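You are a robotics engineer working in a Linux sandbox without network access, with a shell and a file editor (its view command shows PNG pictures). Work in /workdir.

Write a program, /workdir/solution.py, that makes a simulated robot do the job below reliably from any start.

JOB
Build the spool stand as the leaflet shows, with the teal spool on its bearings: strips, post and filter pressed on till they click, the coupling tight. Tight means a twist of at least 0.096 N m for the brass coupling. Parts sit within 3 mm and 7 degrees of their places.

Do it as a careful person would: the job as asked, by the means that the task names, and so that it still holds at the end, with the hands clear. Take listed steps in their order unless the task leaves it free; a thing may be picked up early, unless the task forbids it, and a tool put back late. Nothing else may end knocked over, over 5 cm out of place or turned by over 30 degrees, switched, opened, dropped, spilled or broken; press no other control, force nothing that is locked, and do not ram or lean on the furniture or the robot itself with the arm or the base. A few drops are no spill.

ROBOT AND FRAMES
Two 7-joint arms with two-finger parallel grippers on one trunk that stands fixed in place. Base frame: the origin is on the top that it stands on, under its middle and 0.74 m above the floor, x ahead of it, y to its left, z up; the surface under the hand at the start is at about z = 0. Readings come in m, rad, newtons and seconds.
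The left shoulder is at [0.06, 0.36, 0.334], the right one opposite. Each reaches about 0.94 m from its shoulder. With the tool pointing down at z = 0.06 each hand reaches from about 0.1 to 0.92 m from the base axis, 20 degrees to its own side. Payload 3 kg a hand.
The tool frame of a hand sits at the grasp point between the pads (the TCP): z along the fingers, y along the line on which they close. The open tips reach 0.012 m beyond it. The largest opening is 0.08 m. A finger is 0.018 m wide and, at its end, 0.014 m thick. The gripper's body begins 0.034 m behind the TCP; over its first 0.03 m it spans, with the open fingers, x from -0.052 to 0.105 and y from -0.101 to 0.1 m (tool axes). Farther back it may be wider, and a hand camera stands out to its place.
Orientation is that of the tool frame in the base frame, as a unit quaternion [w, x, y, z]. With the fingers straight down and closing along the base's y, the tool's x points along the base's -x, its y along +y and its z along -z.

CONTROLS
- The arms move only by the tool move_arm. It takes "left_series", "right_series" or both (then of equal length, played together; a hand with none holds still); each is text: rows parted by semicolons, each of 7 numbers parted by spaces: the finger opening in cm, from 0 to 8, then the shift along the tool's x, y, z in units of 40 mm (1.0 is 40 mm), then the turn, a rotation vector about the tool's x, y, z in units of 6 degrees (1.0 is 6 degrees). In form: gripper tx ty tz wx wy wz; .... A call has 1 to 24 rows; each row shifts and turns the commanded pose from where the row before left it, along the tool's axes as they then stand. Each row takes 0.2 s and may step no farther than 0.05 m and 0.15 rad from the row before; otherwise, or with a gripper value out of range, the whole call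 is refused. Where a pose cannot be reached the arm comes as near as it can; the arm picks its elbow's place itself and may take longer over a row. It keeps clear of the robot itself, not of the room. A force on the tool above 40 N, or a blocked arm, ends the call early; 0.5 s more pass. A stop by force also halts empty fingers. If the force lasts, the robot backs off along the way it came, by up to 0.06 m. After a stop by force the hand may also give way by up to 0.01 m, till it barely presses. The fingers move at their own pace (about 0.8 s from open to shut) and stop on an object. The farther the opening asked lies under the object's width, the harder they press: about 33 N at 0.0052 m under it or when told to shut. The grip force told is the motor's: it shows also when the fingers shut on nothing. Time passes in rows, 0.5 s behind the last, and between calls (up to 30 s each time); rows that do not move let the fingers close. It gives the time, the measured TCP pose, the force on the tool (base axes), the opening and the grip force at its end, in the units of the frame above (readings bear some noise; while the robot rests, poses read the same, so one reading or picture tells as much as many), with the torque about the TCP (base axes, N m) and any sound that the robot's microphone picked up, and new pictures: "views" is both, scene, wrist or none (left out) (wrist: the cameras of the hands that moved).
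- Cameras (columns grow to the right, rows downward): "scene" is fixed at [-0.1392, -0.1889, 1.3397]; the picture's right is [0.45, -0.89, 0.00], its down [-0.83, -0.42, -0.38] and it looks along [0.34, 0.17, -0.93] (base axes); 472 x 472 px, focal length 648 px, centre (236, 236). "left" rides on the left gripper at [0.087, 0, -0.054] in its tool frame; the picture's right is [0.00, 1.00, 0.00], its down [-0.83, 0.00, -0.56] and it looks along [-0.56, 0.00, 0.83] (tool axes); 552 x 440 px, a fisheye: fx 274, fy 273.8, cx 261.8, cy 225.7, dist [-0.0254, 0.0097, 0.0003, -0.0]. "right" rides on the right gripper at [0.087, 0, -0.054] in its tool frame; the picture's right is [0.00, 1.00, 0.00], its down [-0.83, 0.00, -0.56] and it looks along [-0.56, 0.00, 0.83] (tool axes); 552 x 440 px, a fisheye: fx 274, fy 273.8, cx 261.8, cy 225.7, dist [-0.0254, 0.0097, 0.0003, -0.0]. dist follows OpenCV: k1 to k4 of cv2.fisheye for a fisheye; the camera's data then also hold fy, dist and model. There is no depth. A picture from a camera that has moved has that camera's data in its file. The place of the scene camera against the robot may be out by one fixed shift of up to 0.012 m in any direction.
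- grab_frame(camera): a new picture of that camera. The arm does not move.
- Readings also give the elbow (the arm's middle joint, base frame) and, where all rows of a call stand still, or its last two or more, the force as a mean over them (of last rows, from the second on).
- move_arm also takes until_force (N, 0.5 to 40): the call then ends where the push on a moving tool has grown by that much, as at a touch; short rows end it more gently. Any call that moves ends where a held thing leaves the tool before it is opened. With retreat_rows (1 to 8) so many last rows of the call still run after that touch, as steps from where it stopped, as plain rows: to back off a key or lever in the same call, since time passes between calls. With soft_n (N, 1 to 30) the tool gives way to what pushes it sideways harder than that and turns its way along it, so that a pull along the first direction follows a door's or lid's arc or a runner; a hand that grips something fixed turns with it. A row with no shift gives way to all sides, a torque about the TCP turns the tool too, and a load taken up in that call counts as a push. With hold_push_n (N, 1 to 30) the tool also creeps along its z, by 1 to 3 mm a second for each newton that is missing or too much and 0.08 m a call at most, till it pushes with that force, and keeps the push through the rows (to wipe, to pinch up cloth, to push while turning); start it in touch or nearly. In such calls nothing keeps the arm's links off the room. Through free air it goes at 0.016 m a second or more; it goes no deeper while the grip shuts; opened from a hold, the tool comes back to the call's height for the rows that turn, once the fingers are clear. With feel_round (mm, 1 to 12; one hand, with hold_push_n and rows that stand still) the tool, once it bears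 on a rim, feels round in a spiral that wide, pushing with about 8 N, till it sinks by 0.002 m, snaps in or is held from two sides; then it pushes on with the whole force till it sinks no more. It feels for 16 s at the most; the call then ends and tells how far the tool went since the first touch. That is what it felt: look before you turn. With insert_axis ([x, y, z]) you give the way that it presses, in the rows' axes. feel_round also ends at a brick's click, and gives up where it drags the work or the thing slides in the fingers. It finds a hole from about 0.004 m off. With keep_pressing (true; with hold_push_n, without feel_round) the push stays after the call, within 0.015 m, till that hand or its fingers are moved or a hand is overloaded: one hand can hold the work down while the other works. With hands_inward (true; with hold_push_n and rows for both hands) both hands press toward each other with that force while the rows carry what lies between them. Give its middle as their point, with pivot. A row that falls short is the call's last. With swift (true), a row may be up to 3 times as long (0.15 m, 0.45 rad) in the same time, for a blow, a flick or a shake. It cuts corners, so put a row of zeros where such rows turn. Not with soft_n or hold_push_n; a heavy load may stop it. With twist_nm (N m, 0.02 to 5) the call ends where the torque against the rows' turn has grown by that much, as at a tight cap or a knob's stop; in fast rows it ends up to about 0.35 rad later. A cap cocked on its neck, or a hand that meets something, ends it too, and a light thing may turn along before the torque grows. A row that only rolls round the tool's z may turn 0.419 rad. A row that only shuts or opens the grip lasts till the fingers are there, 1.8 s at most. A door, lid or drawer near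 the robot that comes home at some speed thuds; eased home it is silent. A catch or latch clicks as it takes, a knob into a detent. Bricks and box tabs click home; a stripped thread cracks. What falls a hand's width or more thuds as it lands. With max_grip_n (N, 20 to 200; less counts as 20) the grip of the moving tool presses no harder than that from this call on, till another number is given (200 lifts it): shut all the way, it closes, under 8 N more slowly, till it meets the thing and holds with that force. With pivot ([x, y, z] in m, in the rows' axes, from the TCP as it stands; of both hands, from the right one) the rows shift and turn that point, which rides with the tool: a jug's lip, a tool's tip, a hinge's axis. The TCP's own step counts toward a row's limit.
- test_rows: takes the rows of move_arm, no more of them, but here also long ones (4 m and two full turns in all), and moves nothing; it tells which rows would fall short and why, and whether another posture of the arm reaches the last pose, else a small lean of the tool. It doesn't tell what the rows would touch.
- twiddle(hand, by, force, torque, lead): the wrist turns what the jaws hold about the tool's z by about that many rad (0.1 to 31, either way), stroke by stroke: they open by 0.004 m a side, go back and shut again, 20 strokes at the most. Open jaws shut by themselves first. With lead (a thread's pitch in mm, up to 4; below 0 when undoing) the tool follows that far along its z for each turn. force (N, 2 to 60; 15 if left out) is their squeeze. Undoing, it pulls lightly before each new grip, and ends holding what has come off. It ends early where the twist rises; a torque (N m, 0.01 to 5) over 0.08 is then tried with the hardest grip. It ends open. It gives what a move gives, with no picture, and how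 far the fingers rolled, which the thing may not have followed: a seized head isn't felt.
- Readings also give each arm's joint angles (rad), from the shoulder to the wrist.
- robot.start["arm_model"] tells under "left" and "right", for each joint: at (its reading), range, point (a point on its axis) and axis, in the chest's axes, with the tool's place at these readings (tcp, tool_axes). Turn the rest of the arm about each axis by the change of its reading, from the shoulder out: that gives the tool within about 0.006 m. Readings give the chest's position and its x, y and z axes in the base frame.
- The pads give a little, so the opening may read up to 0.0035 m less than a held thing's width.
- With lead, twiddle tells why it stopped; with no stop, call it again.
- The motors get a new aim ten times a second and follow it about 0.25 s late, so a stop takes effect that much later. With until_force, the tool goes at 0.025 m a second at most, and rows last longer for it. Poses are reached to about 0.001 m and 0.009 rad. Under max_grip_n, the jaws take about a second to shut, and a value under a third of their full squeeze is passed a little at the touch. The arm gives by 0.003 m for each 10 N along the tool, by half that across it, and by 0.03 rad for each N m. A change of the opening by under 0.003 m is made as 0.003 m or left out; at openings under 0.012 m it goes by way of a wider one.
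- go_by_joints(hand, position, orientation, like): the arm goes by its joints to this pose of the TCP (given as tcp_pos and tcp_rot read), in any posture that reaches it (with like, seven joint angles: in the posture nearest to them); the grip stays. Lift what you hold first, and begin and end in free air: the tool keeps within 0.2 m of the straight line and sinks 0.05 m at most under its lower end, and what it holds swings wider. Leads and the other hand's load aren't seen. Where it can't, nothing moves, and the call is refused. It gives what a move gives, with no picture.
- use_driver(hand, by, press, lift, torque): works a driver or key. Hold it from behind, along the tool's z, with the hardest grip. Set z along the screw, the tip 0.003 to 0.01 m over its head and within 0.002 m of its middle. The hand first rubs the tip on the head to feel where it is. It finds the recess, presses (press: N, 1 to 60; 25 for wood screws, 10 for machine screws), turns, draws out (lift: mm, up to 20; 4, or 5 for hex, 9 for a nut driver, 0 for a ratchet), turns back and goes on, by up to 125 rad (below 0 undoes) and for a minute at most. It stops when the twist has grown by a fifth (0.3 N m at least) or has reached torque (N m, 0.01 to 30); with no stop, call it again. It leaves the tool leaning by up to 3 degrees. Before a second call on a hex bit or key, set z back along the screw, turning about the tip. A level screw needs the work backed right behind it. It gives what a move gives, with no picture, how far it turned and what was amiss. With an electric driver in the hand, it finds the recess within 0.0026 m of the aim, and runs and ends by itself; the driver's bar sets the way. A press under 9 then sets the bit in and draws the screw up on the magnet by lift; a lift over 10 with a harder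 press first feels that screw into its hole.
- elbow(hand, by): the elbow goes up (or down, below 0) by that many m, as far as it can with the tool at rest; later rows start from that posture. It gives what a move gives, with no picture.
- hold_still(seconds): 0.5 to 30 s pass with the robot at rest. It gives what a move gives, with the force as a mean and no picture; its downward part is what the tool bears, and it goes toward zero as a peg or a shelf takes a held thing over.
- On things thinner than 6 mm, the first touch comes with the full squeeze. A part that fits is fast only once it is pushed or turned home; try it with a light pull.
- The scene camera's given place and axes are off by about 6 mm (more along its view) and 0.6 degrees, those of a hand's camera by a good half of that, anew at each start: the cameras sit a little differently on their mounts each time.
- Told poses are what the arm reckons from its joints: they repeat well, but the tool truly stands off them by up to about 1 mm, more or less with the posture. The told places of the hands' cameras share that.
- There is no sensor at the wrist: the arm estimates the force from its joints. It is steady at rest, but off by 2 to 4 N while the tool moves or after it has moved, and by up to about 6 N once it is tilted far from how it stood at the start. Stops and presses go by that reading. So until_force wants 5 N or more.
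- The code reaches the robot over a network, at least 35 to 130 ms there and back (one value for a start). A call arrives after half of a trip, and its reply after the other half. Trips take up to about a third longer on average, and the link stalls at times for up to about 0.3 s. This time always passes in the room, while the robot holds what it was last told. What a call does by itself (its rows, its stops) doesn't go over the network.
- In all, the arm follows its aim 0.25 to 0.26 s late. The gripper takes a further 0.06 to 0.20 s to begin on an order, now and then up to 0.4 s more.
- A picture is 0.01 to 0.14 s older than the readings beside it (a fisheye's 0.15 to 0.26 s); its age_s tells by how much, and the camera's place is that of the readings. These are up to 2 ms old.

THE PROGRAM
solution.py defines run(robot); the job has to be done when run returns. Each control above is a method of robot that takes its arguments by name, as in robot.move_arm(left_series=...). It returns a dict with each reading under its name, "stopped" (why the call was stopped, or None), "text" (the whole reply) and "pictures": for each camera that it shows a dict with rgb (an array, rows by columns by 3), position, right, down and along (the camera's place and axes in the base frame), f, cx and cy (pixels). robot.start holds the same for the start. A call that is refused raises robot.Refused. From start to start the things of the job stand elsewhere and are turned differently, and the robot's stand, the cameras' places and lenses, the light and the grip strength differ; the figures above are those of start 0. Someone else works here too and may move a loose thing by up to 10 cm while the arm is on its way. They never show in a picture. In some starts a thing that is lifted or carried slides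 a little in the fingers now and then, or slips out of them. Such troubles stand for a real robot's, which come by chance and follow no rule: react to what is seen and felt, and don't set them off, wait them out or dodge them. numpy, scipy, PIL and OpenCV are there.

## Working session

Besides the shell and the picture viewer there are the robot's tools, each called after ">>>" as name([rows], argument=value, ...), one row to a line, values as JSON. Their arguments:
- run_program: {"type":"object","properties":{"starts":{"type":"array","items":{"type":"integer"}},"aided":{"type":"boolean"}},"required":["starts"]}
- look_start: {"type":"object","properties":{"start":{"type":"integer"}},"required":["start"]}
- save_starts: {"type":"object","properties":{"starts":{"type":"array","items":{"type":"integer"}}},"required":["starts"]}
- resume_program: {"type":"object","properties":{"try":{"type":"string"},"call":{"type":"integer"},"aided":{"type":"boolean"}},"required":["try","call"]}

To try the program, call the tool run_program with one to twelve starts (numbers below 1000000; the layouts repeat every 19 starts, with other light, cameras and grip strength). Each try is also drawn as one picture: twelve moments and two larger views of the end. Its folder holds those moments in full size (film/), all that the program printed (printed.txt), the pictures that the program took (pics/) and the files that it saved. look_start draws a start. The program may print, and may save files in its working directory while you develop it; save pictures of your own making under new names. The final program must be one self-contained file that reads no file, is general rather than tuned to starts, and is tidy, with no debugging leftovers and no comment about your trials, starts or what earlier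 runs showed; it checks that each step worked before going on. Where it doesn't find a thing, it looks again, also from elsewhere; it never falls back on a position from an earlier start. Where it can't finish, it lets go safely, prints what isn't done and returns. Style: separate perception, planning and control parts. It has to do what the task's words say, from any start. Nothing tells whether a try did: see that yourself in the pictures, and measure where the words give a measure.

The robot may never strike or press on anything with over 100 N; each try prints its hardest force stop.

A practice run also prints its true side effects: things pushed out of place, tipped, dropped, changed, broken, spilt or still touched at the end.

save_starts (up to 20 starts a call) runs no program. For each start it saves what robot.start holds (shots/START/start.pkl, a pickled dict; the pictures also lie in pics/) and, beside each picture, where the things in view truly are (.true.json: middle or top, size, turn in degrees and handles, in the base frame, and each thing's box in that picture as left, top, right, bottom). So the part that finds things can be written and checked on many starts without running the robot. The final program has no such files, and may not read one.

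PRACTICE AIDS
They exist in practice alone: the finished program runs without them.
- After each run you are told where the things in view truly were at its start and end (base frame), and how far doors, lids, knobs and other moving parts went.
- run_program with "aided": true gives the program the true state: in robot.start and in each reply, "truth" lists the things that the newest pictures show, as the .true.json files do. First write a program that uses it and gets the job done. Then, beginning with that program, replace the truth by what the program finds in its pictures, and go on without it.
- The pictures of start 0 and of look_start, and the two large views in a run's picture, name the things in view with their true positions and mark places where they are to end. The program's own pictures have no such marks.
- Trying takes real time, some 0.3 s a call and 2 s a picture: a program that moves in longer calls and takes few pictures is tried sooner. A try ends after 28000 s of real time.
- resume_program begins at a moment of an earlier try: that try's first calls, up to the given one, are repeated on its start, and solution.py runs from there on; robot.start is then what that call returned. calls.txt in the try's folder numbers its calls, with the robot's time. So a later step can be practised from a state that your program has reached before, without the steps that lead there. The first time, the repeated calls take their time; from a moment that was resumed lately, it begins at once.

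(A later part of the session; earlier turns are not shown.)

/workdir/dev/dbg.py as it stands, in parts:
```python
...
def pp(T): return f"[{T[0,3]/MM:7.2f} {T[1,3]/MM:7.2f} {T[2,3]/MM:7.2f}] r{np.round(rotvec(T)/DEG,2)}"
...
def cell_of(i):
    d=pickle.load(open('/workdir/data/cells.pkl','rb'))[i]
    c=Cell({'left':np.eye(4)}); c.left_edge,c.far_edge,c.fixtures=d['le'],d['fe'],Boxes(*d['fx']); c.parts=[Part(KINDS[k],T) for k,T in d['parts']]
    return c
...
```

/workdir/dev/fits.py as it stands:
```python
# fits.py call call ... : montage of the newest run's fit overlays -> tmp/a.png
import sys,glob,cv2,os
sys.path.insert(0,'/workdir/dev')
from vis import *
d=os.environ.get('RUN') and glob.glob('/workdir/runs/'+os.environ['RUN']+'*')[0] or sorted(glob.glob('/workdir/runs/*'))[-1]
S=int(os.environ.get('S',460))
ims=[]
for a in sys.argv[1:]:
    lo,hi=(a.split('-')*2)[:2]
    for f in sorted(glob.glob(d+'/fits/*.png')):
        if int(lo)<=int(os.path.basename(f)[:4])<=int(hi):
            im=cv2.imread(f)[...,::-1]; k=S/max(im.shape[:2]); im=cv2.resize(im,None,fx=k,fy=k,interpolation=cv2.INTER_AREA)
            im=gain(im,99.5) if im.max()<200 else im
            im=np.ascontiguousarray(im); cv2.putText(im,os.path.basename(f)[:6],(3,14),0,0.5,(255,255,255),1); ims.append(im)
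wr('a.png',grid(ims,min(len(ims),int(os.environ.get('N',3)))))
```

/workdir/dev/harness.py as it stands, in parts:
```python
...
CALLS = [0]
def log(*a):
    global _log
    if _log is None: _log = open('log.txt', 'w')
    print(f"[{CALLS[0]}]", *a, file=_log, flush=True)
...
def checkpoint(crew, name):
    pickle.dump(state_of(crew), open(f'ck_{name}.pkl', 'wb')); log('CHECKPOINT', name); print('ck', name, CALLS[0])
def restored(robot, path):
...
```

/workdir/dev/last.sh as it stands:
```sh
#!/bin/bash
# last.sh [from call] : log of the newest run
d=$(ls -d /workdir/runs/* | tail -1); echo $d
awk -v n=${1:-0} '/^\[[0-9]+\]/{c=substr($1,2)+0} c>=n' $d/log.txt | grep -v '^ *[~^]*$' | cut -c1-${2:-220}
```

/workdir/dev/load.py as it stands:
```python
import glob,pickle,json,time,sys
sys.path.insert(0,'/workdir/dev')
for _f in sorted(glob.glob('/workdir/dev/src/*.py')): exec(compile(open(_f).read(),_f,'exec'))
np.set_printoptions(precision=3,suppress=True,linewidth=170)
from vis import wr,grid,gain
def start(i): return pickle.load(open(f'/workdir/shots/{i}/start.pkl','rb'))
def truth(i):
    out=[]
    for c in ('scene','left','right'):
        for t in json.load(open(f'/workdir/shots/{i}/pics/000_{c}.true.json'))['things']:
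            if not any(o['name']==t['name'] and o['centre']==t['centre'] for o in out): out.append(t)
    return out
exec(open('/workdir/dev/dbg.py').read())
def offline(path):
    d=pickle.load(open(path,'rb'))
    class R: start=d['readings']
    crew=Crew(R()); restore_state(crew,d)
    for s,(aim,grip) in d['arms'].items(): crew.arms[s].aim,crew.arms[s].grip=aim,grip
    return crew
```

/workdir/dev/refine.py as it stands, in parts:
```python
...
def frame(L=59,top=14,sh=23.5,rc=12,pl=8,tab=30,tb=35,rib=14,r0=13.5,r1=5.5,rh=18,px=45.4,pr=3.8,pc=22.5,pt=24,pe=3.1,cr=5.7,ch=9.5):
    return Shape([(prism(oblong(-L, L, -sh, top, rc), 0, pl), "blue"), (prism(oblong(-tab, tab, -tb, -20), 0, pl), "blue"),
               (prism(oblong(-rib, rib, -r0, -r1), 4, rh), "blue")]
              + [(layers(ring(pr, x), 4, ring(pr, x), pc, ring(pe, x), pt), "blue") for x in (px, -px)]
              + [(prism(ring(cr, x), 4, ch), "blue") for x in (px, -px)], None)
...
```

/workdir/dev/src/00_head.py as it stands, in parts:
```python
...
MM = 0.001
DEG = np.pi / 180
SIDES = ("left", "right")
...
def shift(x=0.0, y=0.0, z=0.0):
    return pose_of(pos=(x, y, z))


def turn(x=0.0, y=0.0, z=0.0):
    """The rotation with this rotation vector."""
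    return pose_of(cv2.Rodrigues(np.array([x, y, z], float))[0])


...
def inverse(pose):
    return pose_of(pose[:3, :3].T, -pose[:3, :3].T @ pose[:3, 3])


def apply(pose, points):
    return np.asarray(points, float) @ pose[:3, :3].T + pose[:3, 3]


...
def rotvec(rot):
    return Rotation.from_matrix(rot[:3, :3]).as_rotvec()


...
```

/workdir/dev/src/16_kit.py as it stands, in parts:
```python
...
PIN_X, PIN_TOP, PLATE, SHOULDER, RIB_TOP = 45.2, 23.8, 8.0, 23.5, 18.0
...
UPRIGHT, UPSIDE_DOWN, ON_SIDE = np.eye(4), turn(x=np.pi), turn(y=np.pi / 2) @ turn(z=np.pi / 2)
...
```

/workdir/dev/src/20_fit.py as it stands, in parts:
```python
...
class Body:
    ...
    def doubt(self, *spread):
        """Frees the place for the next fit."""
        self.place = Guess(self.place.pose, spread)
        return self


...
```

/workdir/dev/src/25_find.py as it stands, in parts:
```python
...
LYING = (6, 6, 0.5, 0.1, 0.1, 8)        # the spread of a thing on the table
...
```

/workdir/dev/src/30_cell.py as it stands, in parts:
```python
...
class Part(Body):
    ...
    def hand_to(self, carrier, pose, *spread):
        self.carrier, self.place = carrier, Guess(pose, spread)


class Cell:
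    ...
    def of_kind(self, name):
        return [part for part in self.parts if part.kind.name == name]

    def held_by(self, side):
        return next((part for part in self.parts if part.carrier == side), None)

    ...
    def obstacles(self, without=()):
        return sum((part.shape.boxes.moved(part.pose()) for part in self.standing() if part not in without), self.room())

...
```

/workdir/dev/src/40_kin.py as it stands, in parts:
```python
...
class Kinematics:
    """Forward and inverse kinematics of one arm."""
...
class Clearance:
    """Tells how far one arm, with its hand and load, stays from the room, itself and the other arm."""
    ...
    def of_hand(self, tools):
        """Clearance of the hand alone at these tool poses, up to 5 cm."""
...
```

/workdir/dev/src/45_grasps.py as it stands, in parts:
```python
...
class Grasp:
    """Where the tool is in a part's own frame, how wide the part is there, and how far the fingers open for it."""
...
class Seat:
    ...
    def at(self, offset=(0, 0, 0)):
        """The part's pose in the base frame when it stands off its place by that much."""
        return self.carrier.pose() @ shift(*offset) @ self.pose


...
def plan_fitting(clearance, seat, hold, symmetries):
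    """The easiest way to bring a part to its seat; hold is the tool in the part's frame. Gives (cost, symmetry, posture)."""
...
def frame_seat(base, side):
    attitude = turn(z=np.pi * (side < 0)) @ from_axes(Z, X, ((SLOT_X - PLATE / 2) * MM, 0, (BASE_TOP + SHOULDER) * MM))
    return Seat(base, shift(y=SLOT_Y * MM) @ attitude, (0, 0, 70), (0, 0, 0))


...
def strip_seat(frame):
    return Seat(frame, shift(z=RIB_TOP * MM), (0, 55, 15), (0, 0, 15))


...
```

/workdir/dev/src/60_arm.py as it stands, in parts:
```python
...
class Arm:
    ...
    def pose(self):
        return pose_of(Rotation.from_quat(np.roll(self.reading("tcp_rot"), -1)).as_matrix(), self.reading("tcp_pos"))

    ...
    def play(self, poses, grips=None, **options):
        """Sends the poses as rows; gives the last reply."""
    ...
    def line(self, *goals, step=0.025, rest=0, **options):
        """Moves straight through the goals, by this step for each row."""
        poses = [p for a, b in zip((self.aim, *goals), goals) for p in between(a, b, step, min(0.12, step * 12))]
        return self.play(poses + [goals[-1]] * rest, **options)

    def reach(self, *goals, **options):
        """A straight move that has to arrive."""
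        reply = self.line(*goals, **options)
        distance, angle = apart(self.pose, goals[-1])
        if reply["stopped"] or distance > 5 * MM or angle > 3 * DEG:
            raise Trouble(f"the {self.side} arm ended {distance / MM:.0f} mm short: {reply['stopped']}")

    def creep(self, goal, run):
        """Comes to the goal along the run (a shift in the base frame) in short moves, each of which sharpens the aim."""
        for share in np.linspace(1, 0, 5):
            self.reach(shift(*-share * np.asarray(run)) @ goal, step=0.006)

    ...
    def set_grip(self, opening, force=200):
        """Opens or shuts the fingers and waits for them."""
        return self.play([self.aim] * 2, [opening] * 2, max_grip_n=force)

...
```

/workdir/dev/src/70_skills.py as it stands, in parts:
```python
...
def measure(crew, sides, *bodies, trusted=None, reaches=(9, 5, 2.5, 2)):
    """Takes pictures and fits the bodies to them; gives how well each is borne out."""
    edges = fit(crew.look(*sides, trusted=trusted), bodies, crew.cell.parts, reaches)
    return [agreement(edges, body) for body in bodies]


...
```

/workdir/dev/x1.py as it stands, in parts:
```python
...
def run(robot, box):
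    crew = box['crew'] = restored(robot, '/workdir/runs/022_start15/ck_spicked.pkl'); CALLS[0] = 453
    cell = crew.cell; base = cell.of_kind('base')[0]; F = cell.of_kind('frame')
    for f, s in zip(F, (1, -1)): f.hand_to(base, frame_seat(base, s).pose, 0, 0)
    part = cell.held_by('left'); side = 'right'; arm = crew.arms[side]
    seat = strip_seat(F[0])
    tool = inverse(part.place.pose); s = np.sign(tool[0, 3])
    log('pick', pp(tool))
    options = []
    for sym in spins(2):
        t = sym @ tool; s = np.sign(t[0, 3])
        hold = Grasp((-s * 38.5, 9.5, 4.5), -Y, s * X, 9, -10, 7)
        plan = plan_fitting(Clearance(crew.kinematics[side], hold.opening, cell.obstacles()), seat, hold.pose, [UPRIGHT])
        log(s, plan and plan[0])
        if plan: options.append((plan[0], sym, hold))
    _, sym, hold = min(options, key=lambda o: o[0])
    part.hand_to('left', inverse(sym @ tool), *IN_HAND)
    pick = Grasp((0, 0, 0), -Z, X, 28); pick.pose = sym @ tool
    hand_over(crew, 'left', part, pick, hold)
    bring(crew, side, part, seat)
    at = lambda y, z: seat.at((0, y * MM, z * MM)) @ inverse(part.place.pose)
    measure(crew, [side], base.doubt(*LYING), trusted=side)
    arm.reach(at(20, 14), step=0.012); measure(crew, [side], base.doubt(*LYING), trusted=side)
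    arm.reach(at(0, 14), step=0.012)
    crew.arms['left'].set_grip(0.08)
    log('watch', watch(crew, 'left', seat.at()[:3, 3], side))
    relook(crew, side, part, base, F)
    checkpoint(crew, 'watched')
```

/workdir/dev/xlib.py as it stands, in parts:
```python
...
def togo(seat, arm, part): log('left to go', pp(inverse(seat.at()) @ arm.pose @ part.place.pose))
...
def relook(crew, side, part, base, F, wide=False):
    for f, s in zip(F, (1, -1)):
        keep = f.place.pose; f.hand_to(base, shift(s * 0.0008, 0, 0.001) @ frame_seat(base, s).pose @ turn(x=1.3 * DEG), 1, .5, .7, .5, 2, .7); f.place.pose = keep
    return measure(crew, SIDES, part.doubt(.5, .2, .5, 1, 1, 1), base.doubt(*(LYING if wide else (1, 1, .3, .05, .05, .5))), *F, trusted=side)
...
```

```bash
cd /workdir; cat dev/dbg.py; ls runs/022_start15 runs/030_start15 | head -50; python3 - <<'E'
import json
for t in json.load(open('shots/15/pics/000_scene.true.json'))['things']: print({k:v for k,v in t.items() if k!='box'})
E
```

```text
def told_lens(pic, tool):
    return inverse(tool) @ pose_of(np.stack([pic['right'],pic['down'],pic['along']],1), pic['position'])
def draw(view, edges, zoom=2, box=None, pad=25):
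    im=np.clip(view.image*110,0,255).astype(np.uint8)
    es=[e for e in edges if e.view is view]
    if box is None and es:
        P=np.vstack([view.project(e.points()) for e in es]); lo=np.maximum(P.min(0)-pad,0).astype(int); hi=np.minimum(P.max(0)+pad,view.size).astype(int)
    elif box is None: lo,hi=np.zeros(2,int),view.size
    else: lo,hi=np.array(box[:2]),np.array(box[2:])
    if zoom>20: zoom=zoom/max(hi-lo)
    im=cv2.resize(im[lo[1]:hi[1],lo[0]:hi[0]],None,fx=zoom,fy=zoom,interpolation=cv2.INTER_CUBIC)
    for e in es:
        P=view.project(e.points()); ok=e.agreeing()
        for p,f,o,c in zip(P,e.found,ok,e.contrast):
            a=((p-lo+.5)*zoom-.5); b=((f-lo+.5)*zoom-.5)
            if c>MIN_CONTRAST: cv2.line(im,tuple((a*16).astype(int)),tuple((b*16).astype(int)),(255,255,0),1,cv2.LINE_AA,4)
            cv2.circle(im,tuple((a*16).astype(int)),18,(0,255,0) if o else (255,0,0),-1,cv2.LINE_AA,4)
    return im
def pp(T): return f"[{T[0,3]/MM:7.2f} {T[1,3]/MM:7.2f} {T[2,3]/MM:7.2f}] r{np.round(rotvec(T)/DEG,2)}"
def off(g): o=g.offset(); return f"{np.round(o[:3]/MM,2)}mm {np.round(o[3:]/DEG,2)}deg"
def mkviews(S, lens=None, spread=(0.4,0.08)):
    lens=lens or {s:Guess(LENS,(5,0.6)) for s in SIDES}
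    return [View(s['pic'],s['side'],lens[s['side']],{k:Guess(T,spread) for k,T in s['tools'].items()},s['openings']) for s in S],lens
def show(v): return np.clip(v.image*110,0,255).astype(np.uint8)
def cell_of(i):
    d=pickle.load(open('/workdir/data/cells.pkl','rb'))[i]
    c=Cell({'left':np.eye(4)}); c.left_edge,c.far_edge,c.fixtures=d['le'],d['fe'],Boxes(*d['fx']); c.parts=[Part(KINDS[k],T) for k,T in d['parts']]
    return c
def restore_state(crew, d):
    c = crew.cell
    if 'rng' in d: crew.rng = pickle.loads(d['rng'])
    c.left_edge, c.far_edge, c.fixtures = d['le'], d['fe'], Boxes(*d['fx'])
    c.parts = [Part(KINDS[k], T) for k, _, T, _ in d['parts']]
    for p, (_, car, T, sp) in zip(c.parts, d['parts']):
        p.carrier = c.parts[car] if isinstance(car, int) else car; p.place.spread = sp
    for s, (T, sp) in d['lenses'].items(): crew.lenses[s] = Guess(T, (0, 0)); crew.lenses[s].spread = sp
def load_views(path, spread=(0.4,0.08)):
    d = pickle.load(open(path, 'rb'))
    class C: pass
    crew = C(); crew.cell = Cell({'left': np.eye(4)}); crew.lenses = {}
    restore_state(crew, d['state'])
    return crew, mkviews(d['S'], crew.lenses, spread)[0]
runs/022_start15:
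calls.txt
ck_b0-1.pkl
ck_b1-1.pkl
ck_b11.pkl
ck_s1.pkl
ck_spicked.pkl
film
film.png
fits
log.txt
pics
printed.txt
solution.py

runs/030_start15:
calls.txt
ck_watched.pkl
film
film.png
fits
log.txt
pics
printed.txt
solution.py
{'name': 'white stand base', 'centre': [0.246, 0.004, 0.007], 'size': [0.1, 0.192, 0.014], 'yaw': 96.0, 'tilt': 0, 'foot_top_z': [0.0, 0.014]}
{'name': 'blue side frame', 'centre': [0.435, -0.091, 0.012], 'size': [0.118, 0.049, 0.024], 'yaw': -44.0, 'tilt': 0, 'foot_top_z': [0.0, 0.024]}
{'name': 'blue side frame', 'centre': [0.308, 0.157, 0.012], 'size': [0.118, 0.049, 0.024], 'yaw': -87.0, 'tilt': 0, 'foot_top_z': [0.0, 0.024]}
{'name': 'ball bearing', 'centre': [0.189, -0.129, 0.015], 'size': [0.022, 0.022, 0.007], 'yaw': -73.0, 'tilt': 0, 'foot_top_z': [0.011, 0.018]}
{'name': 'ball bearing', 'centre': [0.229, -0.117, 0.015], 'size': [0.022, 0.022, 0.007], 'yaw': -73.0, 'tilt': 0, 'foot_top_z': [0.011, 0.018]}
{'name': 'ball bearing', 'centre': [0.27, -0.105, 0.015], 'size': [0.022, 0.022, 0.007], 'yaw': -73.0, 'tilt': 0, 'foot_top_z': [0.011, 0.018]}
{'name': 'ball bearing', 'centre': [0.31, -0.093, 0.015], 'size': [0.022, 0.022, 0.007], 'yaw': -73.0, 'tilt': 0, 'foot_top_z': [0.011, 0.018]}
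{'name': 'teal filament spool', 'centre': [0.333, -0.261, 0.084], 'size': [0.16, 0.16, 0.056], 'yaw': -10.0, 'tilt': 90, 'foot_top_z': [0.004, 0.164]}
{'name': 'yellow cover strip', 'centre': [0.381, 0.131, 0.005], 'size': [0.118, 0.028, 0.009], 'yaw': -88.0, 'tilt': 0, 'foot_top_z': [0.0, 0.009]}
{'name': 'yellow cover strip', 'centre': [0.467, 0.1, 0.005], 'size': [0.118, 0.028, 0.009], 'yaw': -76.0, 'tilt': 0, 'foot_top_z': [0.0, 0.009]}
{'name': 'blue guide post', 'centre': [0.238, 0.302, 0.01], 'size': [0.026, 0.02, 0.077], 'yaw': -96.0, 'tilt': 90, 'foot_top_z': [0.0, 0.02]}
{'name': 'brass coupling', 'centre': [0.461, 0.241, 0.009], 'size': [0.018, 0.021, 0.023], 'yaw': 46.0, 'tilt': 90, 'foot_top_z': [0.0, 0.018]}
{'name': 'pink dust filter', 'centre': [0.23, 0.144, 0.011], 'size': [0.022, 0.022, 0.028], 'yaw': 8.0, 'tilt': 90, 'foot_top_z': [0.0, 0.022]}
{'name': 'leaflet', 'centre': [0.62, -0.055, 0.133], 'size': [0.42, 0.193, 0.265], 'yaw': -91.0, 'tilt': 0, 'foot_top_z': [0.0, 0.265]}
{'name': 'blue radio module', 'centre': [0.425, -0.395, 0.007], 'size': [0.023, 0.025, 0.014], 'yaw': -90.0, 'tilt': 0, 'foot_top_z': [0.0, 0.015]}
{'name': 'green motor driver', 'centre': [0.415, -0.45, 0.011], 'size': [0.015, 0.02, 0.022], 'yaw': -90.0, 'tilt': 0, 'foot_top_z': [0.0, 0.023]}
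```

View /workdir/shots/15/pics/000_scene.png

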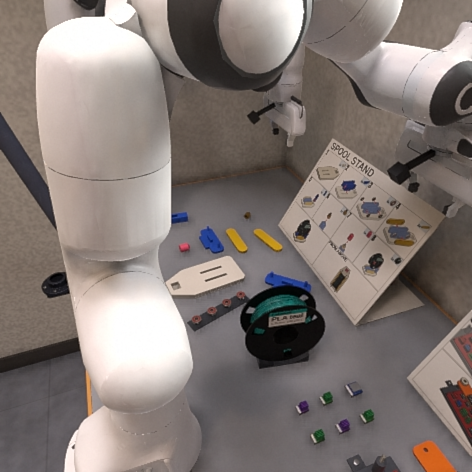

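```bash
cd /workdir; cat > dev/t1.py <<'E'
exec(open('dev/load.py').read())
for i in range(19):
    c=cell_of(i); b=c.of_kind('base')[0].pose(); sp=c.of_kind('spool')[0].pose(); s=start(i)
    print(i,'base',np.round(b[:2,3],3),'nose dir %4.0f'%(np.degrees(np.arctan2(b[1,1],b[0,1]))),'spool',np.round(sp[:2,3],3),'axis %4.0f'%np.degrees(np.arctan2(sp[1,2],sp[0,2])),'leaflet',np.round(c.fixtures.poses[0][:2,3],2),'edges %.2f %.2f'%(c.left_edge,c.far_edge),'sh',np.round(Kinematics('left',s).shoulder,2),np.round(Kinematics('right',s).shoulder,2))
crew=offline('runs/022_start15/ck_spicked.pkl'); cell=crew.cell; base=cell.of_kind('base')[0]; F=cell.of_kind('frame')
for f, s in zip(F, (1, -1)): f.hand_to(base, frame_seat(base, s).pose, 0, 0)
for x in (20,25,28,38.5):
  for s in (1,-1):
    for cam in (1,-1):
      out=[]
      for fi in (0,1):
        for side in SIDES:
          hold=Grasp((s*x,9.5,4.5),-Y,cam*X,9,0,7); seat=strip_seat(F[fi])
          cl=Clearance(crew.kinematics[side],hold.opening,cell.obstacles())
          p=plan_fitting(cl,seat,hold.pose,[UPRIGHT])
          out.append('%s%d:%s(%.1f)'%(side[0],fi,'%.1f'%p[0] if p else '--',cl.of_hand(np.array([seat.at(seat.way[-1])@hold.pose]))[0]/MM))
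      print(s*x,cam,*out)
E
python3 dev/t1.py
```

```text
0 base [0.213 0.107] nose dir  -87 spool [ 0.448 -0.292] axis   79 leaflet [ 0.69 -0.  ] edges 0.52 0.73 sh [0.06 0.36 0.33] [ 0.06 -0.36  0.33]
1 base [ 0.352 -0.058] nose dir  -16 spool [ 0.375 -0.269] axis   77 leaflet [ 0.71 -0.02] edges 0.54 0.74 sh [0.06 0.36 0.33] [ 0.06 -0.36  0.33]
2 base [0.369 0.007] nose dir   11 spool [ 0.295 -0.278] axis   87 leaflet [ 0.7  -0.03] edges 0.53 0.74 sh [0.06 0.36 0.33] [ 0.06 -0.36  0.33]
3 base [ 0.326 -0.007] nose dir  177 spool [ 0.349 -0.261] axis   77 leaflet [ 0.69 -0.01] edges 0.53 0.73 sh [0.06 0.36 0.33] [ 0.06 -0.36  0.33]
4 base [ 0.399 -0.028] nose dir   43 spool [ 0.431 -0.262] axis  -73 leaflet [ 0.71 -0.02] edges 0.53 0.74 sh [0.06 0.36 0.33] [ 0.06 -0.36  0.33]
5 base [ 0.394 -0.047] nose dir  180 spool [ 0.382 -0.285] axis  -84 leaflet [ 0.71 -0.02] edges 0.53 0.75 sh [0.06 0.36 0.33] [ 0.06 -0.36  0.33]
6 base [ 0.353 -0.012] nose dir   -9 spool [ 0.391 -0.298] axis   63 leaflet [ 0.71 -0.02] edges 0.53 0.74 sh [0.06 0.36 0.33] [ 0.06 -0.36  0.33]
7 base [ 0.206 -0.041] nose dir  153 spool [ 0.368 -0.247] axis  101 leaflet [ 0.7  -0.02] edges 0.53 0.75 sh [0.06 0.36 0.33] [ 0.06 -0.36  0.33]
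8 base [0.393 0.092] nose dir  -11 spool [ 0.239 -0.185] axis  -84 leaflet [0.7  0.07] edges 0.63 0.74 sh [0.06 0.36 0.33] [ 0.06 -0.36  0.33]
9 base [0.182 0.112] nose dir   44 spool [ 0.346 -0.198] axis  -81 leaflet [0.65 0.07] edges 0.57 0.69 sh [0.06 0.36 0.33] [ 0.06 -0.36  0.33]
10 base [0.197 0.018] nose dir   76 spool [ 0.403 -0.282] axis  -80 leaflet [0.69 0.02] edges 0.53 0.74 sh [0.06 0.36 0.33] [ 0.06 -0.36  0.33]
11 base [ 0.297 -0.021] nose dir   92 spool [ 0.336 -0.268] axis  -88 leaflet [0.7 0. ] edges 0.53 0.73 sh [0.06 0.36 0.33] [ 0.06 -0.36  0.33]
12 base [ 0.308 -0.012] nose dir   -2 spool [ 0.397 -0.247] axis  -84 leaflet [ 0.7  -0.05] edges 0.53 0.74 sh [0.06 0.36 0.33] [ 0.06 -0.36  0.33]
13 base [ 0.192 -0.055] nose dir  -12 spool [ 0.301 -0.299] axis   68 leaflet [ 0.65 -0.01] edges 0.53 0.69 sh [0.06 0.36 0.33] [ 0.06 -0.36  0.33]
14 base [ 0.368 -0.013] nose dir -170 spool [ 0.319 -0.279] axis  -86 leaflet [ 0.7  -0.03] edges 0.54 0.74 sh [0.06 0.36 0.33] [ 0.06 -0.36  0.33]
15 base [0.241 0.003] nose dir -174 spool [ 0.33  -0.261] axis   80 leaflet [ 0.69 -0.06] edges 0.52 0.69 sh [0.06 0.36 0.33] [ 0.06 -0.36  0.33]
16 base [ 0.352 -0.027] nose dir  174 spool [ 0.339 -0.283] axis   81 leaflet [ 0.69 -0.03] edges 0.52 0.75 sh [0.06 0.36 0.33] [ 0.06 -0.36  0.33]
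17 base [0.332 0.35 ] nose dir -168 spool [0.383 0.105] axis   75 leaflet [0.7  0.41] edges 0.92 0.74 sh [0.06 0.36 0.33] [ 0.06 -0.36  0.33]
18 base [ 0.37  -0.054] nose dir   -2 spool [ 0.432 -0.3  ] axis  -78 leaflet [0.71 0.02] edges 0.53 0.74 sh [0.06 0.36 0.33] [ 0.06 -0.36  0.33]
20 1 l0:0.3(5.4) r0:0.1(5.4) l1:0.1(5.4) r1:0.1(5.4)
20 -1 l0:0.3(5.4) r0:0.1(5.4) l1:0.1(5.4) r1:0.1(5.4)
-20 1 l0:0.1(5.4) r0:0.1(5.4) l1:0.1(5.4) r1:0.2(5.4)
-20 -1 l0:0.1(5.4) r0:0.1(5.4) l1:0.1(5.4) r1:0.2(5.4)
25 1 l0:0.3(0.4) r0:0.1(0.4) l1:0.1(0.4) r1:0.1(0.4)
25 -1 l0:0.3(0.4) r0:0.1(0.4) l1:0.1(0.4) r1:0.1(0.4)
-25 1 l0:0.1(0.4) r0:0.1(0.4) l1:0.1(0.4) r1:0.2(0.4)
-25 -1 l0:0.1(0.4) r0:0.1(0.4) l1:0.1(0.4) r1:0.2(0.4)
28 1 l0:--(-1.5) r0:--(-1.5) l1:--(-1.5) r1:--(-1.5)
28 -1 l0:--(-1.5) r0:--(-1.5) l1:--(-1.5) r1:--(-1.5)
-28 1 l0:--(-1.5) r0:--(-1.5) l1:--(-1.5) r1:--(-1.5)
-28 -1 l0:--(-1.5) r0:--(-1.5) l1:--(-1.5) r1:--(-1.5)
38.5 1 l0:--(-1.5) r0:--(-1.5) l1:--(-1.5) r1:--(-1.5)
38.5 -1 l0:--(-1.5) r0:--(-1.5) l1:--(-1.5) r1:--(-1.5)
-38.5 1 l0:--(-1.5) r0:--(-1.5) l1:--(-1.5) r1:--(-1.5)
-38.5 -1 l0:--(-1.5) r0:--(-1.5) l1:--(-1.5) r1:--(-1.5)
```

```bash
cd /workdir; sed -i 's/hold = Grasp((-s \* 38.5, 9.5, 4.5), -Y, s \* X, 9, -10, 7)/hold = Grasp((-s * 25, 9.5, 4.5), -Y, s * X, 9, 0, 7)/' dev/x1.py
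cat >> dev/x1.py <<'E'
    hang(crew, side, part, seat, base, F)
def hang(crew, side, part, seat, base, F):
    arm = crew.arms[side]; frame = seat.carrier
    tool = inverse(part.place.pose); far = -np.sign(tool[0, 3])
    def at(z, yaw=0):
        about = shift(tool[0, 3] + far * 0.009)
        return seat.at((0.00015, -0.00045, z * MM)) @ about @ turn(y=far * yaw * DEG) @ inverse(about) @ inverse(part.place.pose)
    n = frame.pose()[:3, 2]
    arm.creep(at(7), -0.005 * n); togo(seat, arm, part)
    arm.reach(at(3.6), step=0.001); togo(seat, arm, part)
    arm.line(at(3.6, 0.8), at(3.6, 1.6), at(3.6, 2.3), rest=1); togo(seat, arm, part)
    relook(crew, side, part, base, F); togo(seat, arm, part)
    checkpoint(crew, 'yawed')
    arm.set_grip(0.0125)
    arm.line(shift(*0.001 * n) @ arm.aim, shift(z=0.012) @ shift(*0.001 * n) @ arm.aim, step=0.003)
    arm.reach(shift(z=0.03) @ arm.aim)
    part.hand_to(frame, shift(z=0.003) @ seat.pose, 2, 2, 2, 3, 3, 3)
    measure(crew, SIDES, part, base.doubt(*LYING), *F, trusted=side)
    log('strip', pp(inverse(seat.pose) @ part.place.pose))
    checkpoint(crew, 'hung')
E
python3 dev/build.py dev/harness.py dev/xlib.py dev/x1.py; cat dev/build.py
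```

```text
import sys,glob
src=''.join(open(f).read() for f in sorted(glob.glob('/workdir/dev/src/*.py')))
for f in sys.argv[1:]: src+='\n'+open(f).read()
open('/workdir/solution.py','w').write(src.rstrip()+'\n')
```

>>> resume_program(try="022_start15", call=453)

```text
start 15: the program ran to its end; ended at 611 s after 56 calls; force stops 0; side effects: none; picture: runs/038_start15/film.png
truly, at the start (base frame, m): white stand base middle [0.246, 0.004, 0.007], turned 96.0 degrees; blue side frame middle [0.435, -0.091, 0.012], turned -44.0 degrees; blue side frame middle [0.308, 0.157, 0.012], turned -87.0 degrees; ball bearing middle [0.189, -0.129, 0.015], turned -73.0 degrees; ball bearing middle [0.229, -0.117, 0.015], turned -73.0 degrees; ball bearing middle [0.27, -0.105, 0.015], turned -73.0 degrees; ball bearing middle [0.31, -0.093, 0.015], turned -73.0 degrees; teal filament spool middle [0.333, -0.261, 0.084], turned -10.0 degrees; yellow cover strip middle [0.381, 0.131, 0.005], turned -88.0 degrees; yellow cover strip middle [0.467, 0.1, 0.005], turned -76.0 degrees; blue guide post middle [0.238, 0.302, 0.01], turned -96.0 degrees; brass coupling middle [0.461, 0.241, 0.009], turned 46.0 degrees; pink dust filter middle [0.23, 0.144, 0.011], turned 8.0 degrees; leaflet middle [0.62, -0.055, 0.133], turned -91.0 degrees; blue radio module middle [0.425, -0.395, 0.007], turned -90.0 degrees; green motor driver middle [0.415, -0.45, 0.011], turned -90.0 degrees
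truly, at the end (base frame, m): white stand base middle [0.246, 0.003, 0.007], turned 97.0 degrees; blue side frame middle [0.275, -0.019, 0.027], turned 7.0 degrees; blue side frame middle [0.269, 0.03, 0.027], turned -174.0 degrees; ball bearing middle [0.32, -0.018, 0.037], turned -178.0 degrees; ball bearing middle [0.23, -0.027, 0.037], turned -177.0 degrees; ball bearing middle [0.224, 0.028, 0.037], turned 3.0 degrees; ball bearing middle [0.313, 0.038, 0.037], turned -174.0 degrees; teal filament spool middle [0.333, -0.261, 0.084], turned -10.0 degrees; yellow cover strip middle [0.265, 0.048, 0.028], turned 6.0 degrees; yellow cover strip middle [0.467, 0.1, 0.005], turned -76.0 degrees; blue guide post middle [0.238, 0.302, 0.01], turned -96.0 degrees; brass coupling middle [0.461, 0.241, 0.009], turned 46.0 degrees; pink dust filter middle [0.23, 0.144, 0.011], turned 8.0 degrees; grey bearing holder middle [0.249, -0.111, 0.008], turned -73.0 degrees; leaflet middle [0.62, -0.055, 0.133], turned -91.0 degrees; grey spool chock middle [0.333, -0.261, 0.011], turned -100.0 degrees
ck watched 493
ck yawed 503
ck hung 509
```

```bash
cd /workdir; bash dev/last.sh 484; N=2 S=560 python3 dev/fits.py 492-510
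```

```text
/workdir/runs/038_start15
[484]   t=586.2 move r [290.9  59.6  77.8] F [-0.9 -0.9  1.5] w7.9 g39   
[486]    fit base 0.80 n40 [-0.11 -0.33 -0.06]mm [ 0.   -0.    0.06]deg
[487]   t=588.5 move r [290.8  59.4  57.9] F [-1.4 -1.3  1.2] w7.9 g38   
[488]   t=589.9 move l [502.4 329.1 308.2] F [ 1.1  0.3 -0.4] w79.9 g0 {'max_grip_n': 200}  
[489]   t=592.9 go_b l [389.7  82.2 189.7] F [ 0.4  0.7 -0.4] w79.9 g0  miss0.12 
[490]   t=593.7 move l [389.9  82.6 176.7] F [0.2 0.5 0.1] w79.9 g0   
[490] watch True
[493]    fit strip 1.00 n104 [-0.06  0.03 -0.04]mm [-0.14 -0.5  -0.29]deg
[493]    fit base 0.72 n72 [0.15 0.32 0.06]mm [-0.  -0.  -0.1]deg
[493]    fit frame 0.79 n155 [-0.02 -0.   -0.2 ]mm [-0.3   2.27  0.19]deg
[493]    fit frame 0.74 n166 [-0.3  -0.32  0.26]mm [ 0.   -0.34  0.12]deg
[493]    tools l[0.16 0.58 0.29]mm [-0.    0.02  0.  ]deg
[493] CHECKPOINT watched
[494]   t=596.2 move r [290.4  59.6  56. ] F [-2.4  0.4  0.3] w7.9 g38   
[495]   t=597.0 move r [291.1  58.4  55.8] F [-0.8  0.9  1.3] w7.9 g38   
[496]   t=597.8 move r [290.8  57.1  57.1] F [0.4 0.8 1.3] w7.9 g38   
[497]   t=598.6 move r [291.8  55.8  56.2] F [0.8 1.5 0.8] w7.9 g38   
[498]   t=599.4 move r [290.9  54.4  56.9] F [2.7 2.  1.5] w7.9 g38   
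[498] left to go [   0.41    0.12    6.97] r[-0.26  0.09 -0.13]
[499]   t=600.8 move r [291.1  51.6  56.2] F [0.6 1.7 1.4] w7.9 g38   
[499] left to go [   0.58   -0.70    4.26] r[-0.26 -0.02 -0.01]
[500]   t=602.2 move r [291.1  51.5  56.6] F [-0.8  0.3  1.6] w7.9 g38   
[500] left to go [   0.50   -0.15    3.07] r[0.05 2.17 0.29]
[503]    fit strip 0.93 n104 [-0.06  0.03 -0.05]mm [-0.18  0.09  0.01]deg
[503]    fit base 0.75 n124 [ 0.42 -1.5   0.09]mm [ 0.01 -0.    0.62]deg
[503]    fit frame 0.77 n98 [-1.48  0.03  0.33]mm [ 0.03 -1.68  0.14]deg
[503]    fit frame 0.75 n168 [-0.33 -0.23  0.34]mm [ 0.08 -0.48  0.08]deg
[503]    tools l[0.09 0.59 0.18]mm [0.02 0.01 0.01]deg
[503] left to go [   0.18   -2.22    5.79] r[3.71 1.57 0.15]
[503] CHECKPOINT yawed
[504]   t=604.8 move r [291.2  51.5  56.5] F [-0.6 -0.3  1.2] w13.0 g0 {'max_grip_n': 200}  
[505]   t=606.6 move r [291.3  51.8  67.9] F [ 0.1 -1.   0.6] w13.0 g0   
[506]   t=609.5 move r [290.9  52.   98.3] F [-1.6  1.3  0.4] w13.0 g0   
[509]    fit strip 0.30 n201 [ 1.79 -0.22 -1.32]mm [-1.08 -0.12 -0.89]deg
[509]    fit base 0.63 n216 [ 0.11 -0.78 -0.02]mm [ 0.   -0.01 -0.24]deg
[509]    fit frame 0.88 n127 [-0.04 -0.14 -0.15]mm [-0.09 -0.   -0.13]deg
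[509]    fit frame 0.77 n204 [-0.43 -0.4  -0.  ]mm [-0.09 -0.6   0.17]deg
[509]    tools l[0.14 0.15 0.13]mm [ 0.02  0.03 -0.  ]deg
[509] strip [   1.79   -0.22    1.68] r[-1.08 -0.12 -0.89]
[509] CHECKPOINT hung
```

View /workdir/tmp/a.png

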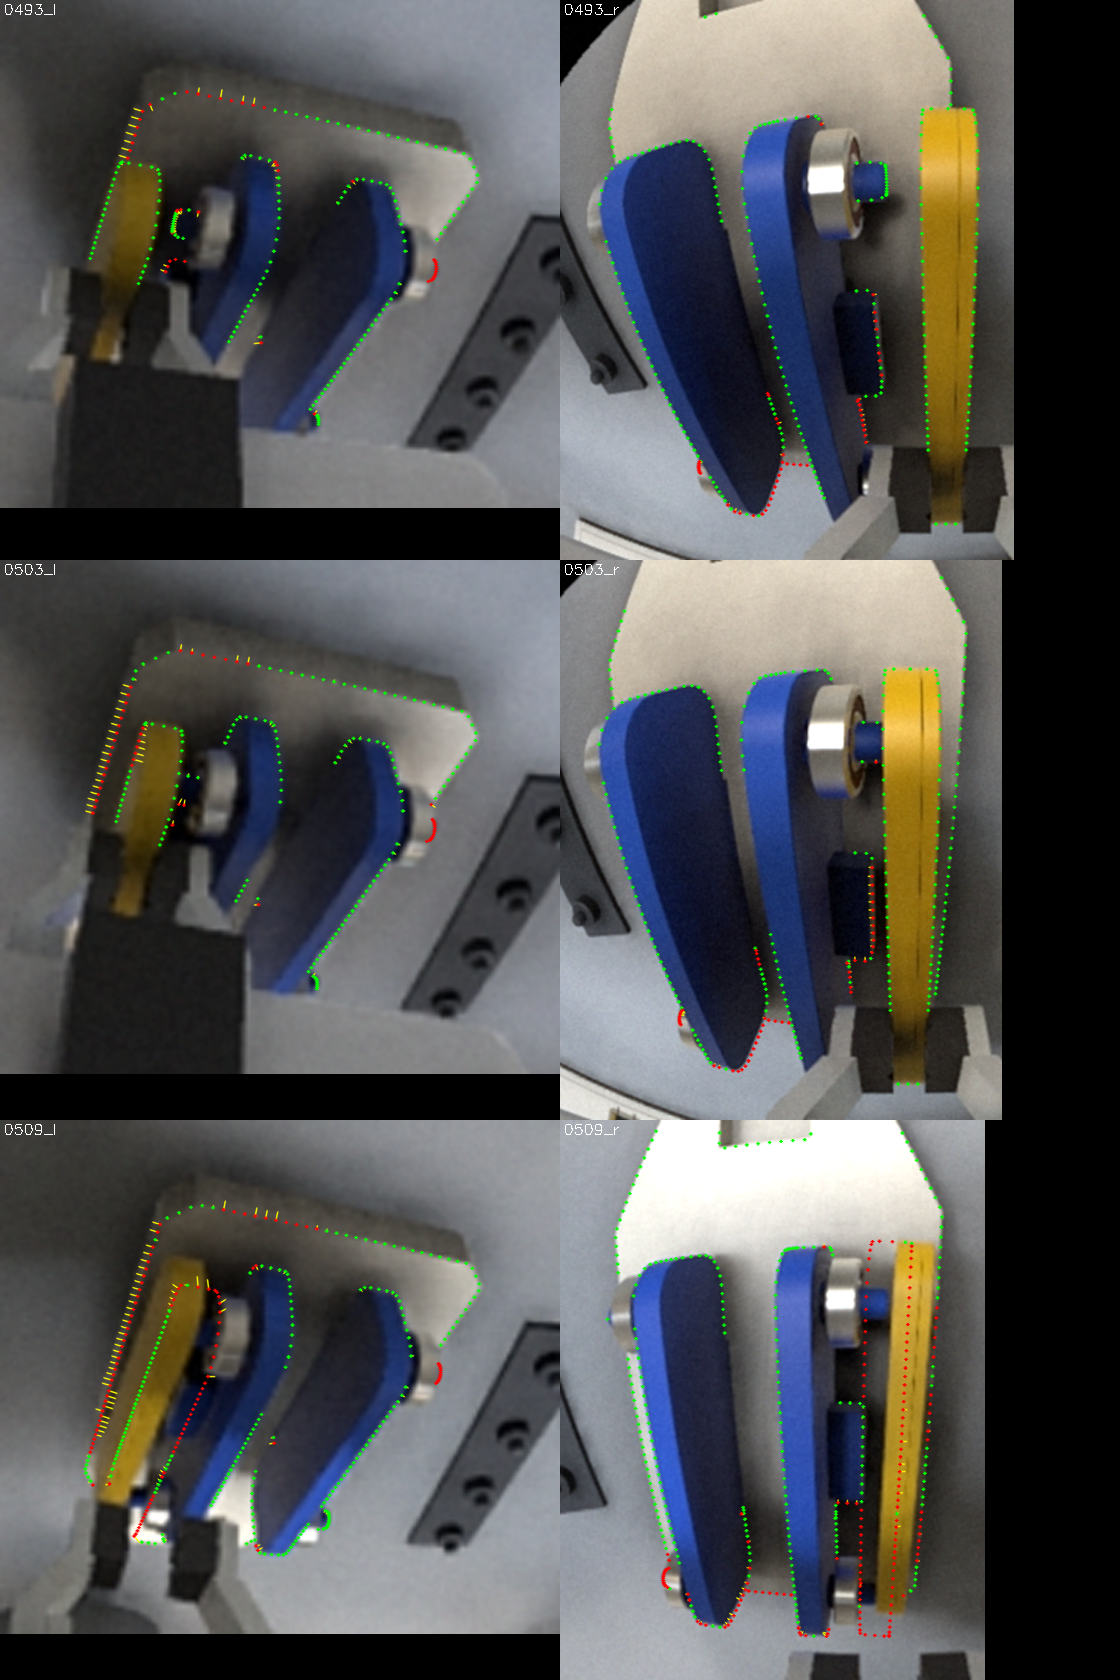

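```bash
cd /workdir; cat > dev/x1.py <<'E'
@guarded
def run(robot, box):
    crew = box['crew'] = restored(robot, '/workdir/runs/038_start15/ck_watched.pkl')
    cell = crew.cell; base = cell.of_kind('base')[0]; F = cell.of_kind('frame')
    part = cell.held_by('right'); side = 'right'; arm = crew.arms[side]
    seat = strip_seat(F[0]); frame = F[0]
    tool = inverse(part.place.pose); far = -np.sign(tool[0, 3])
    def state(tag, before):
        relook(crew, side, part, base, F)
        rel = inverse(seat.at()) @ arm.pose @ part.place.pose
        fp = inverse(frame_seat(base, 1).pose) @ frame.place.pose
        log('RES', tag, 'far', apply(rel, (far * .045, 0, 0)) / MM, 'near', apply(rel, (-far * .045, 0, 0)) / MM, 'roll %.1f' % (rotvec(rel)[0] / DEG), 'frame', pp(fp), 'base', (inverse(before) @ base.pose())[:2, 3] / MM)
    for dy, lean in ((0.3, -0.4), (1.0, -0.4), (0.3, -2), (-0.4, -0.4), (1.0, -2)):
        before = base.pose(); state('pre', before); before = base.pose()
        fp = inverse(frame_seat(base, 1).pose) @ frame.place.pose
        now = rotvec(fp)[0] / DEG
        tipped = base.pose() @ frame_seat(base, 1).pose @ shift(fp[0, 3], fp[1, 3] + 0.13 * MM * (now + 0.4), -0.7 * MM) @ turn(x=-0.4 * DEG)
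        def at(z, yaw=0):
            about = shift(tool[0, 3] + far * 0.009)
            return tipped @ shift(0.00015, dy * MM, (RIB_TOP + z) * MM) @ turn(x=(lean + 0.4) * DEG) @ about @ turn(y=far * yaw * DEG) @ inverse(about) @ inverse(part.place.pose)
        n = frame.pose()[:3, 2]
        arm.creep(at(9), -0.005 * n)
        arm.reach(at(3.3), step=0.001); state(f'{dy} {lean} in', before)
        arm.line(at(3.3, 0.8), at(3.3, 1.6), at(3.3, 2.3), rest=1); state(f'{dy} {lean} yaw', before)
        checkpoint(crew, 'y%d' % CALLS[0])
        arm.line(at(3.3, 1), at(4), at(14), step=0.002)
E
python3 dev/build.py dev/harness.py dev/xlib.py dev/x1.py
```

```text
(no output)
```

>>> resume_program(try="038_start15", call=493)

```text
start 15: the program ran to its end; ended at 665 s after 85 calls; force stops 0; side effects: rs cheek is still touched; picture: runs/039_start15/film.png
truly, at the start (base frame, m): white stand base middle [0.246, 0.004, 0.007], turned 96.0 degrees; blue side frame middle [0.435, -0.091, 0.012], turned -44.0 degrees; blue side frame middle [0.308, 0.157, 0.012], turned -87.0 degrees; ball bearing middle [0.189, -0.129, 0.015], turned -73.0 degrees; ball bearing middle [0.229, -0.117, 0.015], turned -73.0 degrees; ball bearing middle [0.27, -0.105, 0.015], turned -73.0 degrees; ball bearing middle [0.31, -0.093, 0.015], turned -73.0 degrees; teal filament spool middle [0.333, -0.261, 0.084], turned -10.0 degrees; yellow cover strip middle [0.381, 0.131, 0.005], turned -88.0 degrees; yellow cover strip middle [0.467, 0.1, 0.005], turned -76.0 degrees; blue guide post middle [0.238, 0.302, 0.01], turned -96.0 degrees; brass coupling middle [0.461, 0.241, 0.009], turned 46.0 degrees; pink dust filter middle [0.23, 0.144, 0.011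], turned 8.0 degrees; leaflet middle [0.62, -0.055, 0.133], turned -91.0 degrees; blue radio module middle [0.425, -0.395, 0.007], turned -90.0 degrees; green motor driver middle [0.415, -0.45, 0.011], turned -90.0 degrees
truly, at the end (base frame, m): white stand base middle [0.246, 0.001, 0.007], turned 98.0 degrees; blue side frame middle [0.275, -0.021, 0.027], turned 8.0 degrees; blue side frame middle [0.268, 0.028, 0.027], turned -173.0 degrees; ball bearing middle [0.32, -0.019, 0.037], turned -177.0 degrees; ball bearing middle [0.231, -0.029, 0.037], turned -177.0 degrees; ball bearing middle [0.223, 0.024, 0.038], turned 4.0 degrees; ball bearing middle [0.312, 0.036, 0.038], turned -173.0 degrees; teal filament spool middle [0.333, -0.261, 0.084], turned -10.0 degrees; yellow cover strip middle [0.265, 0.053, 0.041], turned 7.0 degrees; yellow cover strip middle [0.467, 0.1, 0.005], turned -76.0 degrees; blue guide post middle [0.238, 0.302, 0.01], turned -96.0 degrees; brass coupling middle [0.461, 0.241, 0.009], turned 46.0 degrees; pink dust filter middle [0.23, 0.144, 0.011], turned 8.0 degrees; grey bearing holder middle [0.249, -0.111, 0.008], turned -73.0 degrees; leaflet middle [0.62, -0.055, 0.133], turned -91.0 degrees; grey spool chock middle [0.333, -0.261, 0.011], turned -100.0 degrees
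ck y509 509
ck y526 526
ck y543 543
ck y560 560
ck y577 577
```

```bash
cd /workdir; bash dev/last.sh 484 | grep -E 'RES|rror|line'
```

```text
[496] RES pre far [45.123  1.075 13.318] near [-44.877   1.206  13.134] roll -3.0 frame [  -0.02    0.42    0.79] r[ 2.62  0.23 -0.37] base [-0.2  -0.08]
[505] RES 0.3 -0.4 in far [45.148 -0.574  4.086] near [-44.851  -0.442   3.655] roll 0.2 frame [  -0.08    1.27   -0.93] r[-1.07 -0.07 -0.01] base [ 0.19 -0.15]
[509] RES 0.3 -0.4 yaw far [44.97  -0.372  1.482] near [-44.969  -0.528   4.779] roll 2.0 frame [  -0.05    1.42   -1.21] r[-2.17  0.11  0.12] base [0.033 0.053]
[513] RES pre far [44.625  2.23  12.599] near [-45.372   1.739  12.15 ] roll -2.3 frame [   0.12    0.50    0.76] r[ 2.22  0.2  -0.43] base [-0.085  0.185]
[522] RES 1.0 -0.4 in far [45.315 -0.411  4.561] near [-44.68   -0.304   3.628] roll 1.4 frame [   0.13    1.40   -1.40] r[-2.1   0.05  0.04] base [-0.378 -0.024]
[526] RES 1.0 -0.4 yaw far [45.079 -0.13   3.083] near [-44.895   0.168   5.197] roll 1.2 frame [  -0.20    1.33   -1.04] r[-1.68  0.15  0.23] base [-2.083 -0.051]
[530] RES pre far [44.326  3.395 14.729] near [-45.66    3.123  13.215] roll -2.7 frame [  -0.15    0.47    0.88] r[ 2.37  0.21 -0.26] base [-0.003  0.19 ]
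[539] RES 0.3 -2 in far [45.213 -0.539  4.149] near [-44.787  -0.42    4.142] roll -1.8 frame [   0.04    1.28   -0.82] r[-0.25 -0.21 -0.02] base [0.196 0.129]
[543] RES 0.3 -2 yaw far [45.117 -0.699  1.713] near [-44.818  -0.737   5.123] roll -1.3 frame [   0.08    1.19   -1.08] r[-0.71 -0.07 -0.04] base [0.107 0.091]
[547] RES pre far [44.72   1.511 12.588] near [-45.279   1.14   12.388] roll -3.6 frame [  -0.11    0.59    0.65] r[ 1.67  0.17 -0.32] base [-0.   -0.15]
[556] RES -0.4 -0.4 in far [45.148 -0.637  3.4  ] near [-44.85   -1.021   3.922] roll -0.2 frame [   0.11    1.23   -0.37] r[-0.44 -0.16 -0.08] base [-0.169 -0.231]
[560] RES -0.4 -0.4 yaw far [45.225 -0.978  1.452] near [-44.708  -0.63    4.887] roll -0.2 frame [   0.27    1.16   -0.32] r[-0.2  -0.03 -0.03] base [-0.435  0.051]
[564] RES pre far [45.084  0.054 12.953] near [-44.914   0.425  13.366] roll -2.4 frame [   0.15    0.94   -0.09] r[ 2.1   0.1  -0.08] base [-0.123  0.096]
[573] RES 1.0 -2 in far [45.148  0.448  4.924] near [-44.85    0.774   4.428] roll -1.3 frame [   0.02    1.48   -1.82] r[-0.71  0.18 -0.04] base [-0.014 -0.061]
[577] RES 1.0 -2 yaw far [45.041  0.144  3.247] near [-44.923   0.191   5.819] roll -1.3 frame [  -0.09    1.47   -1.38] r[-0.76  0.22  0.16] base [-1.588 -0.278]
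```

```bash
cd /workdir; cat > dev/x1.py <<'E'
@guarded
def run(robot, box):
    crew = box['crew'] = restored(robot, '/workdir/runs/039_start15/ck_y509.pkl')
    cell = crew.cell; base = cell.of_kind('base')[0]; F = cell.of_kind('frame')
    part = cell.held_by('right'); side = 'right'; arm = crew.arms[side]
    seat = strip_seat(F[0]); frame = F[0]
    tool = inverse(part.place.pose); far = -np.sign(tool[0, 3]); n = frame.pose()[:3, 2]
    def state(tag):
        measure(crew, SIDES, part.doubt(2, 2, 2, 3, 3, 3), base.doubt(*LYING), *[f.doubt(1, .5, .7, .5, 2, .7) for f in F], trusted=side)
        rel = inverse(seat.pose) @ part.place.pose
        log('RES', tag, 'far', apply(rel, (far * .045, 0, 0)) / MM, 'near', apply(rel, (-far * .045, 0, 0)) / MM, 'roll %.1f' % (rotvec(rel)[0] / DEG))
    part.hand_to(frame, inverse(frame.pose()) @ arm.pose @ part.place.pose, 2, 2, 2, 3, 3, 3)
    a = shift(*0.001 * n) @ arm.aim
    arm.play([arm.aim, a, a, a], [0.0122] * 4)
    arm.line(shift(z=0.010) @ a, step=0.003)
    arm.reach(shift(z=0.025) @ arm.aim)
    state('hung'); checkpoint(crew, 'hung')
    g = Grasp((0, -3, 14.5), -Y, X * np.sign((inverse(frame.pose()) @ arm.aim)[0, 0]), 31, 0, 7)
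    upright = base.pose() @ frame_seat(base, 1).pose
    goal = upright @ g.pose
    arm.set_grip(0.040)
    arm.reach(shift(z=0.025) @ goal); arm.reach(goal, step=0.003, until_force=8)
    arm.set_grip(0)
    arm.set_grip(0.036)
    arm.reach(shift(z=0.03) @ goal, step=0.005)
    state('pinched'); checkpoint(crew, 'pinched')
E
python3 dev/build.py dev/harness.py dev/xlib.py dev/x1.py
```

```text
(no output)
```

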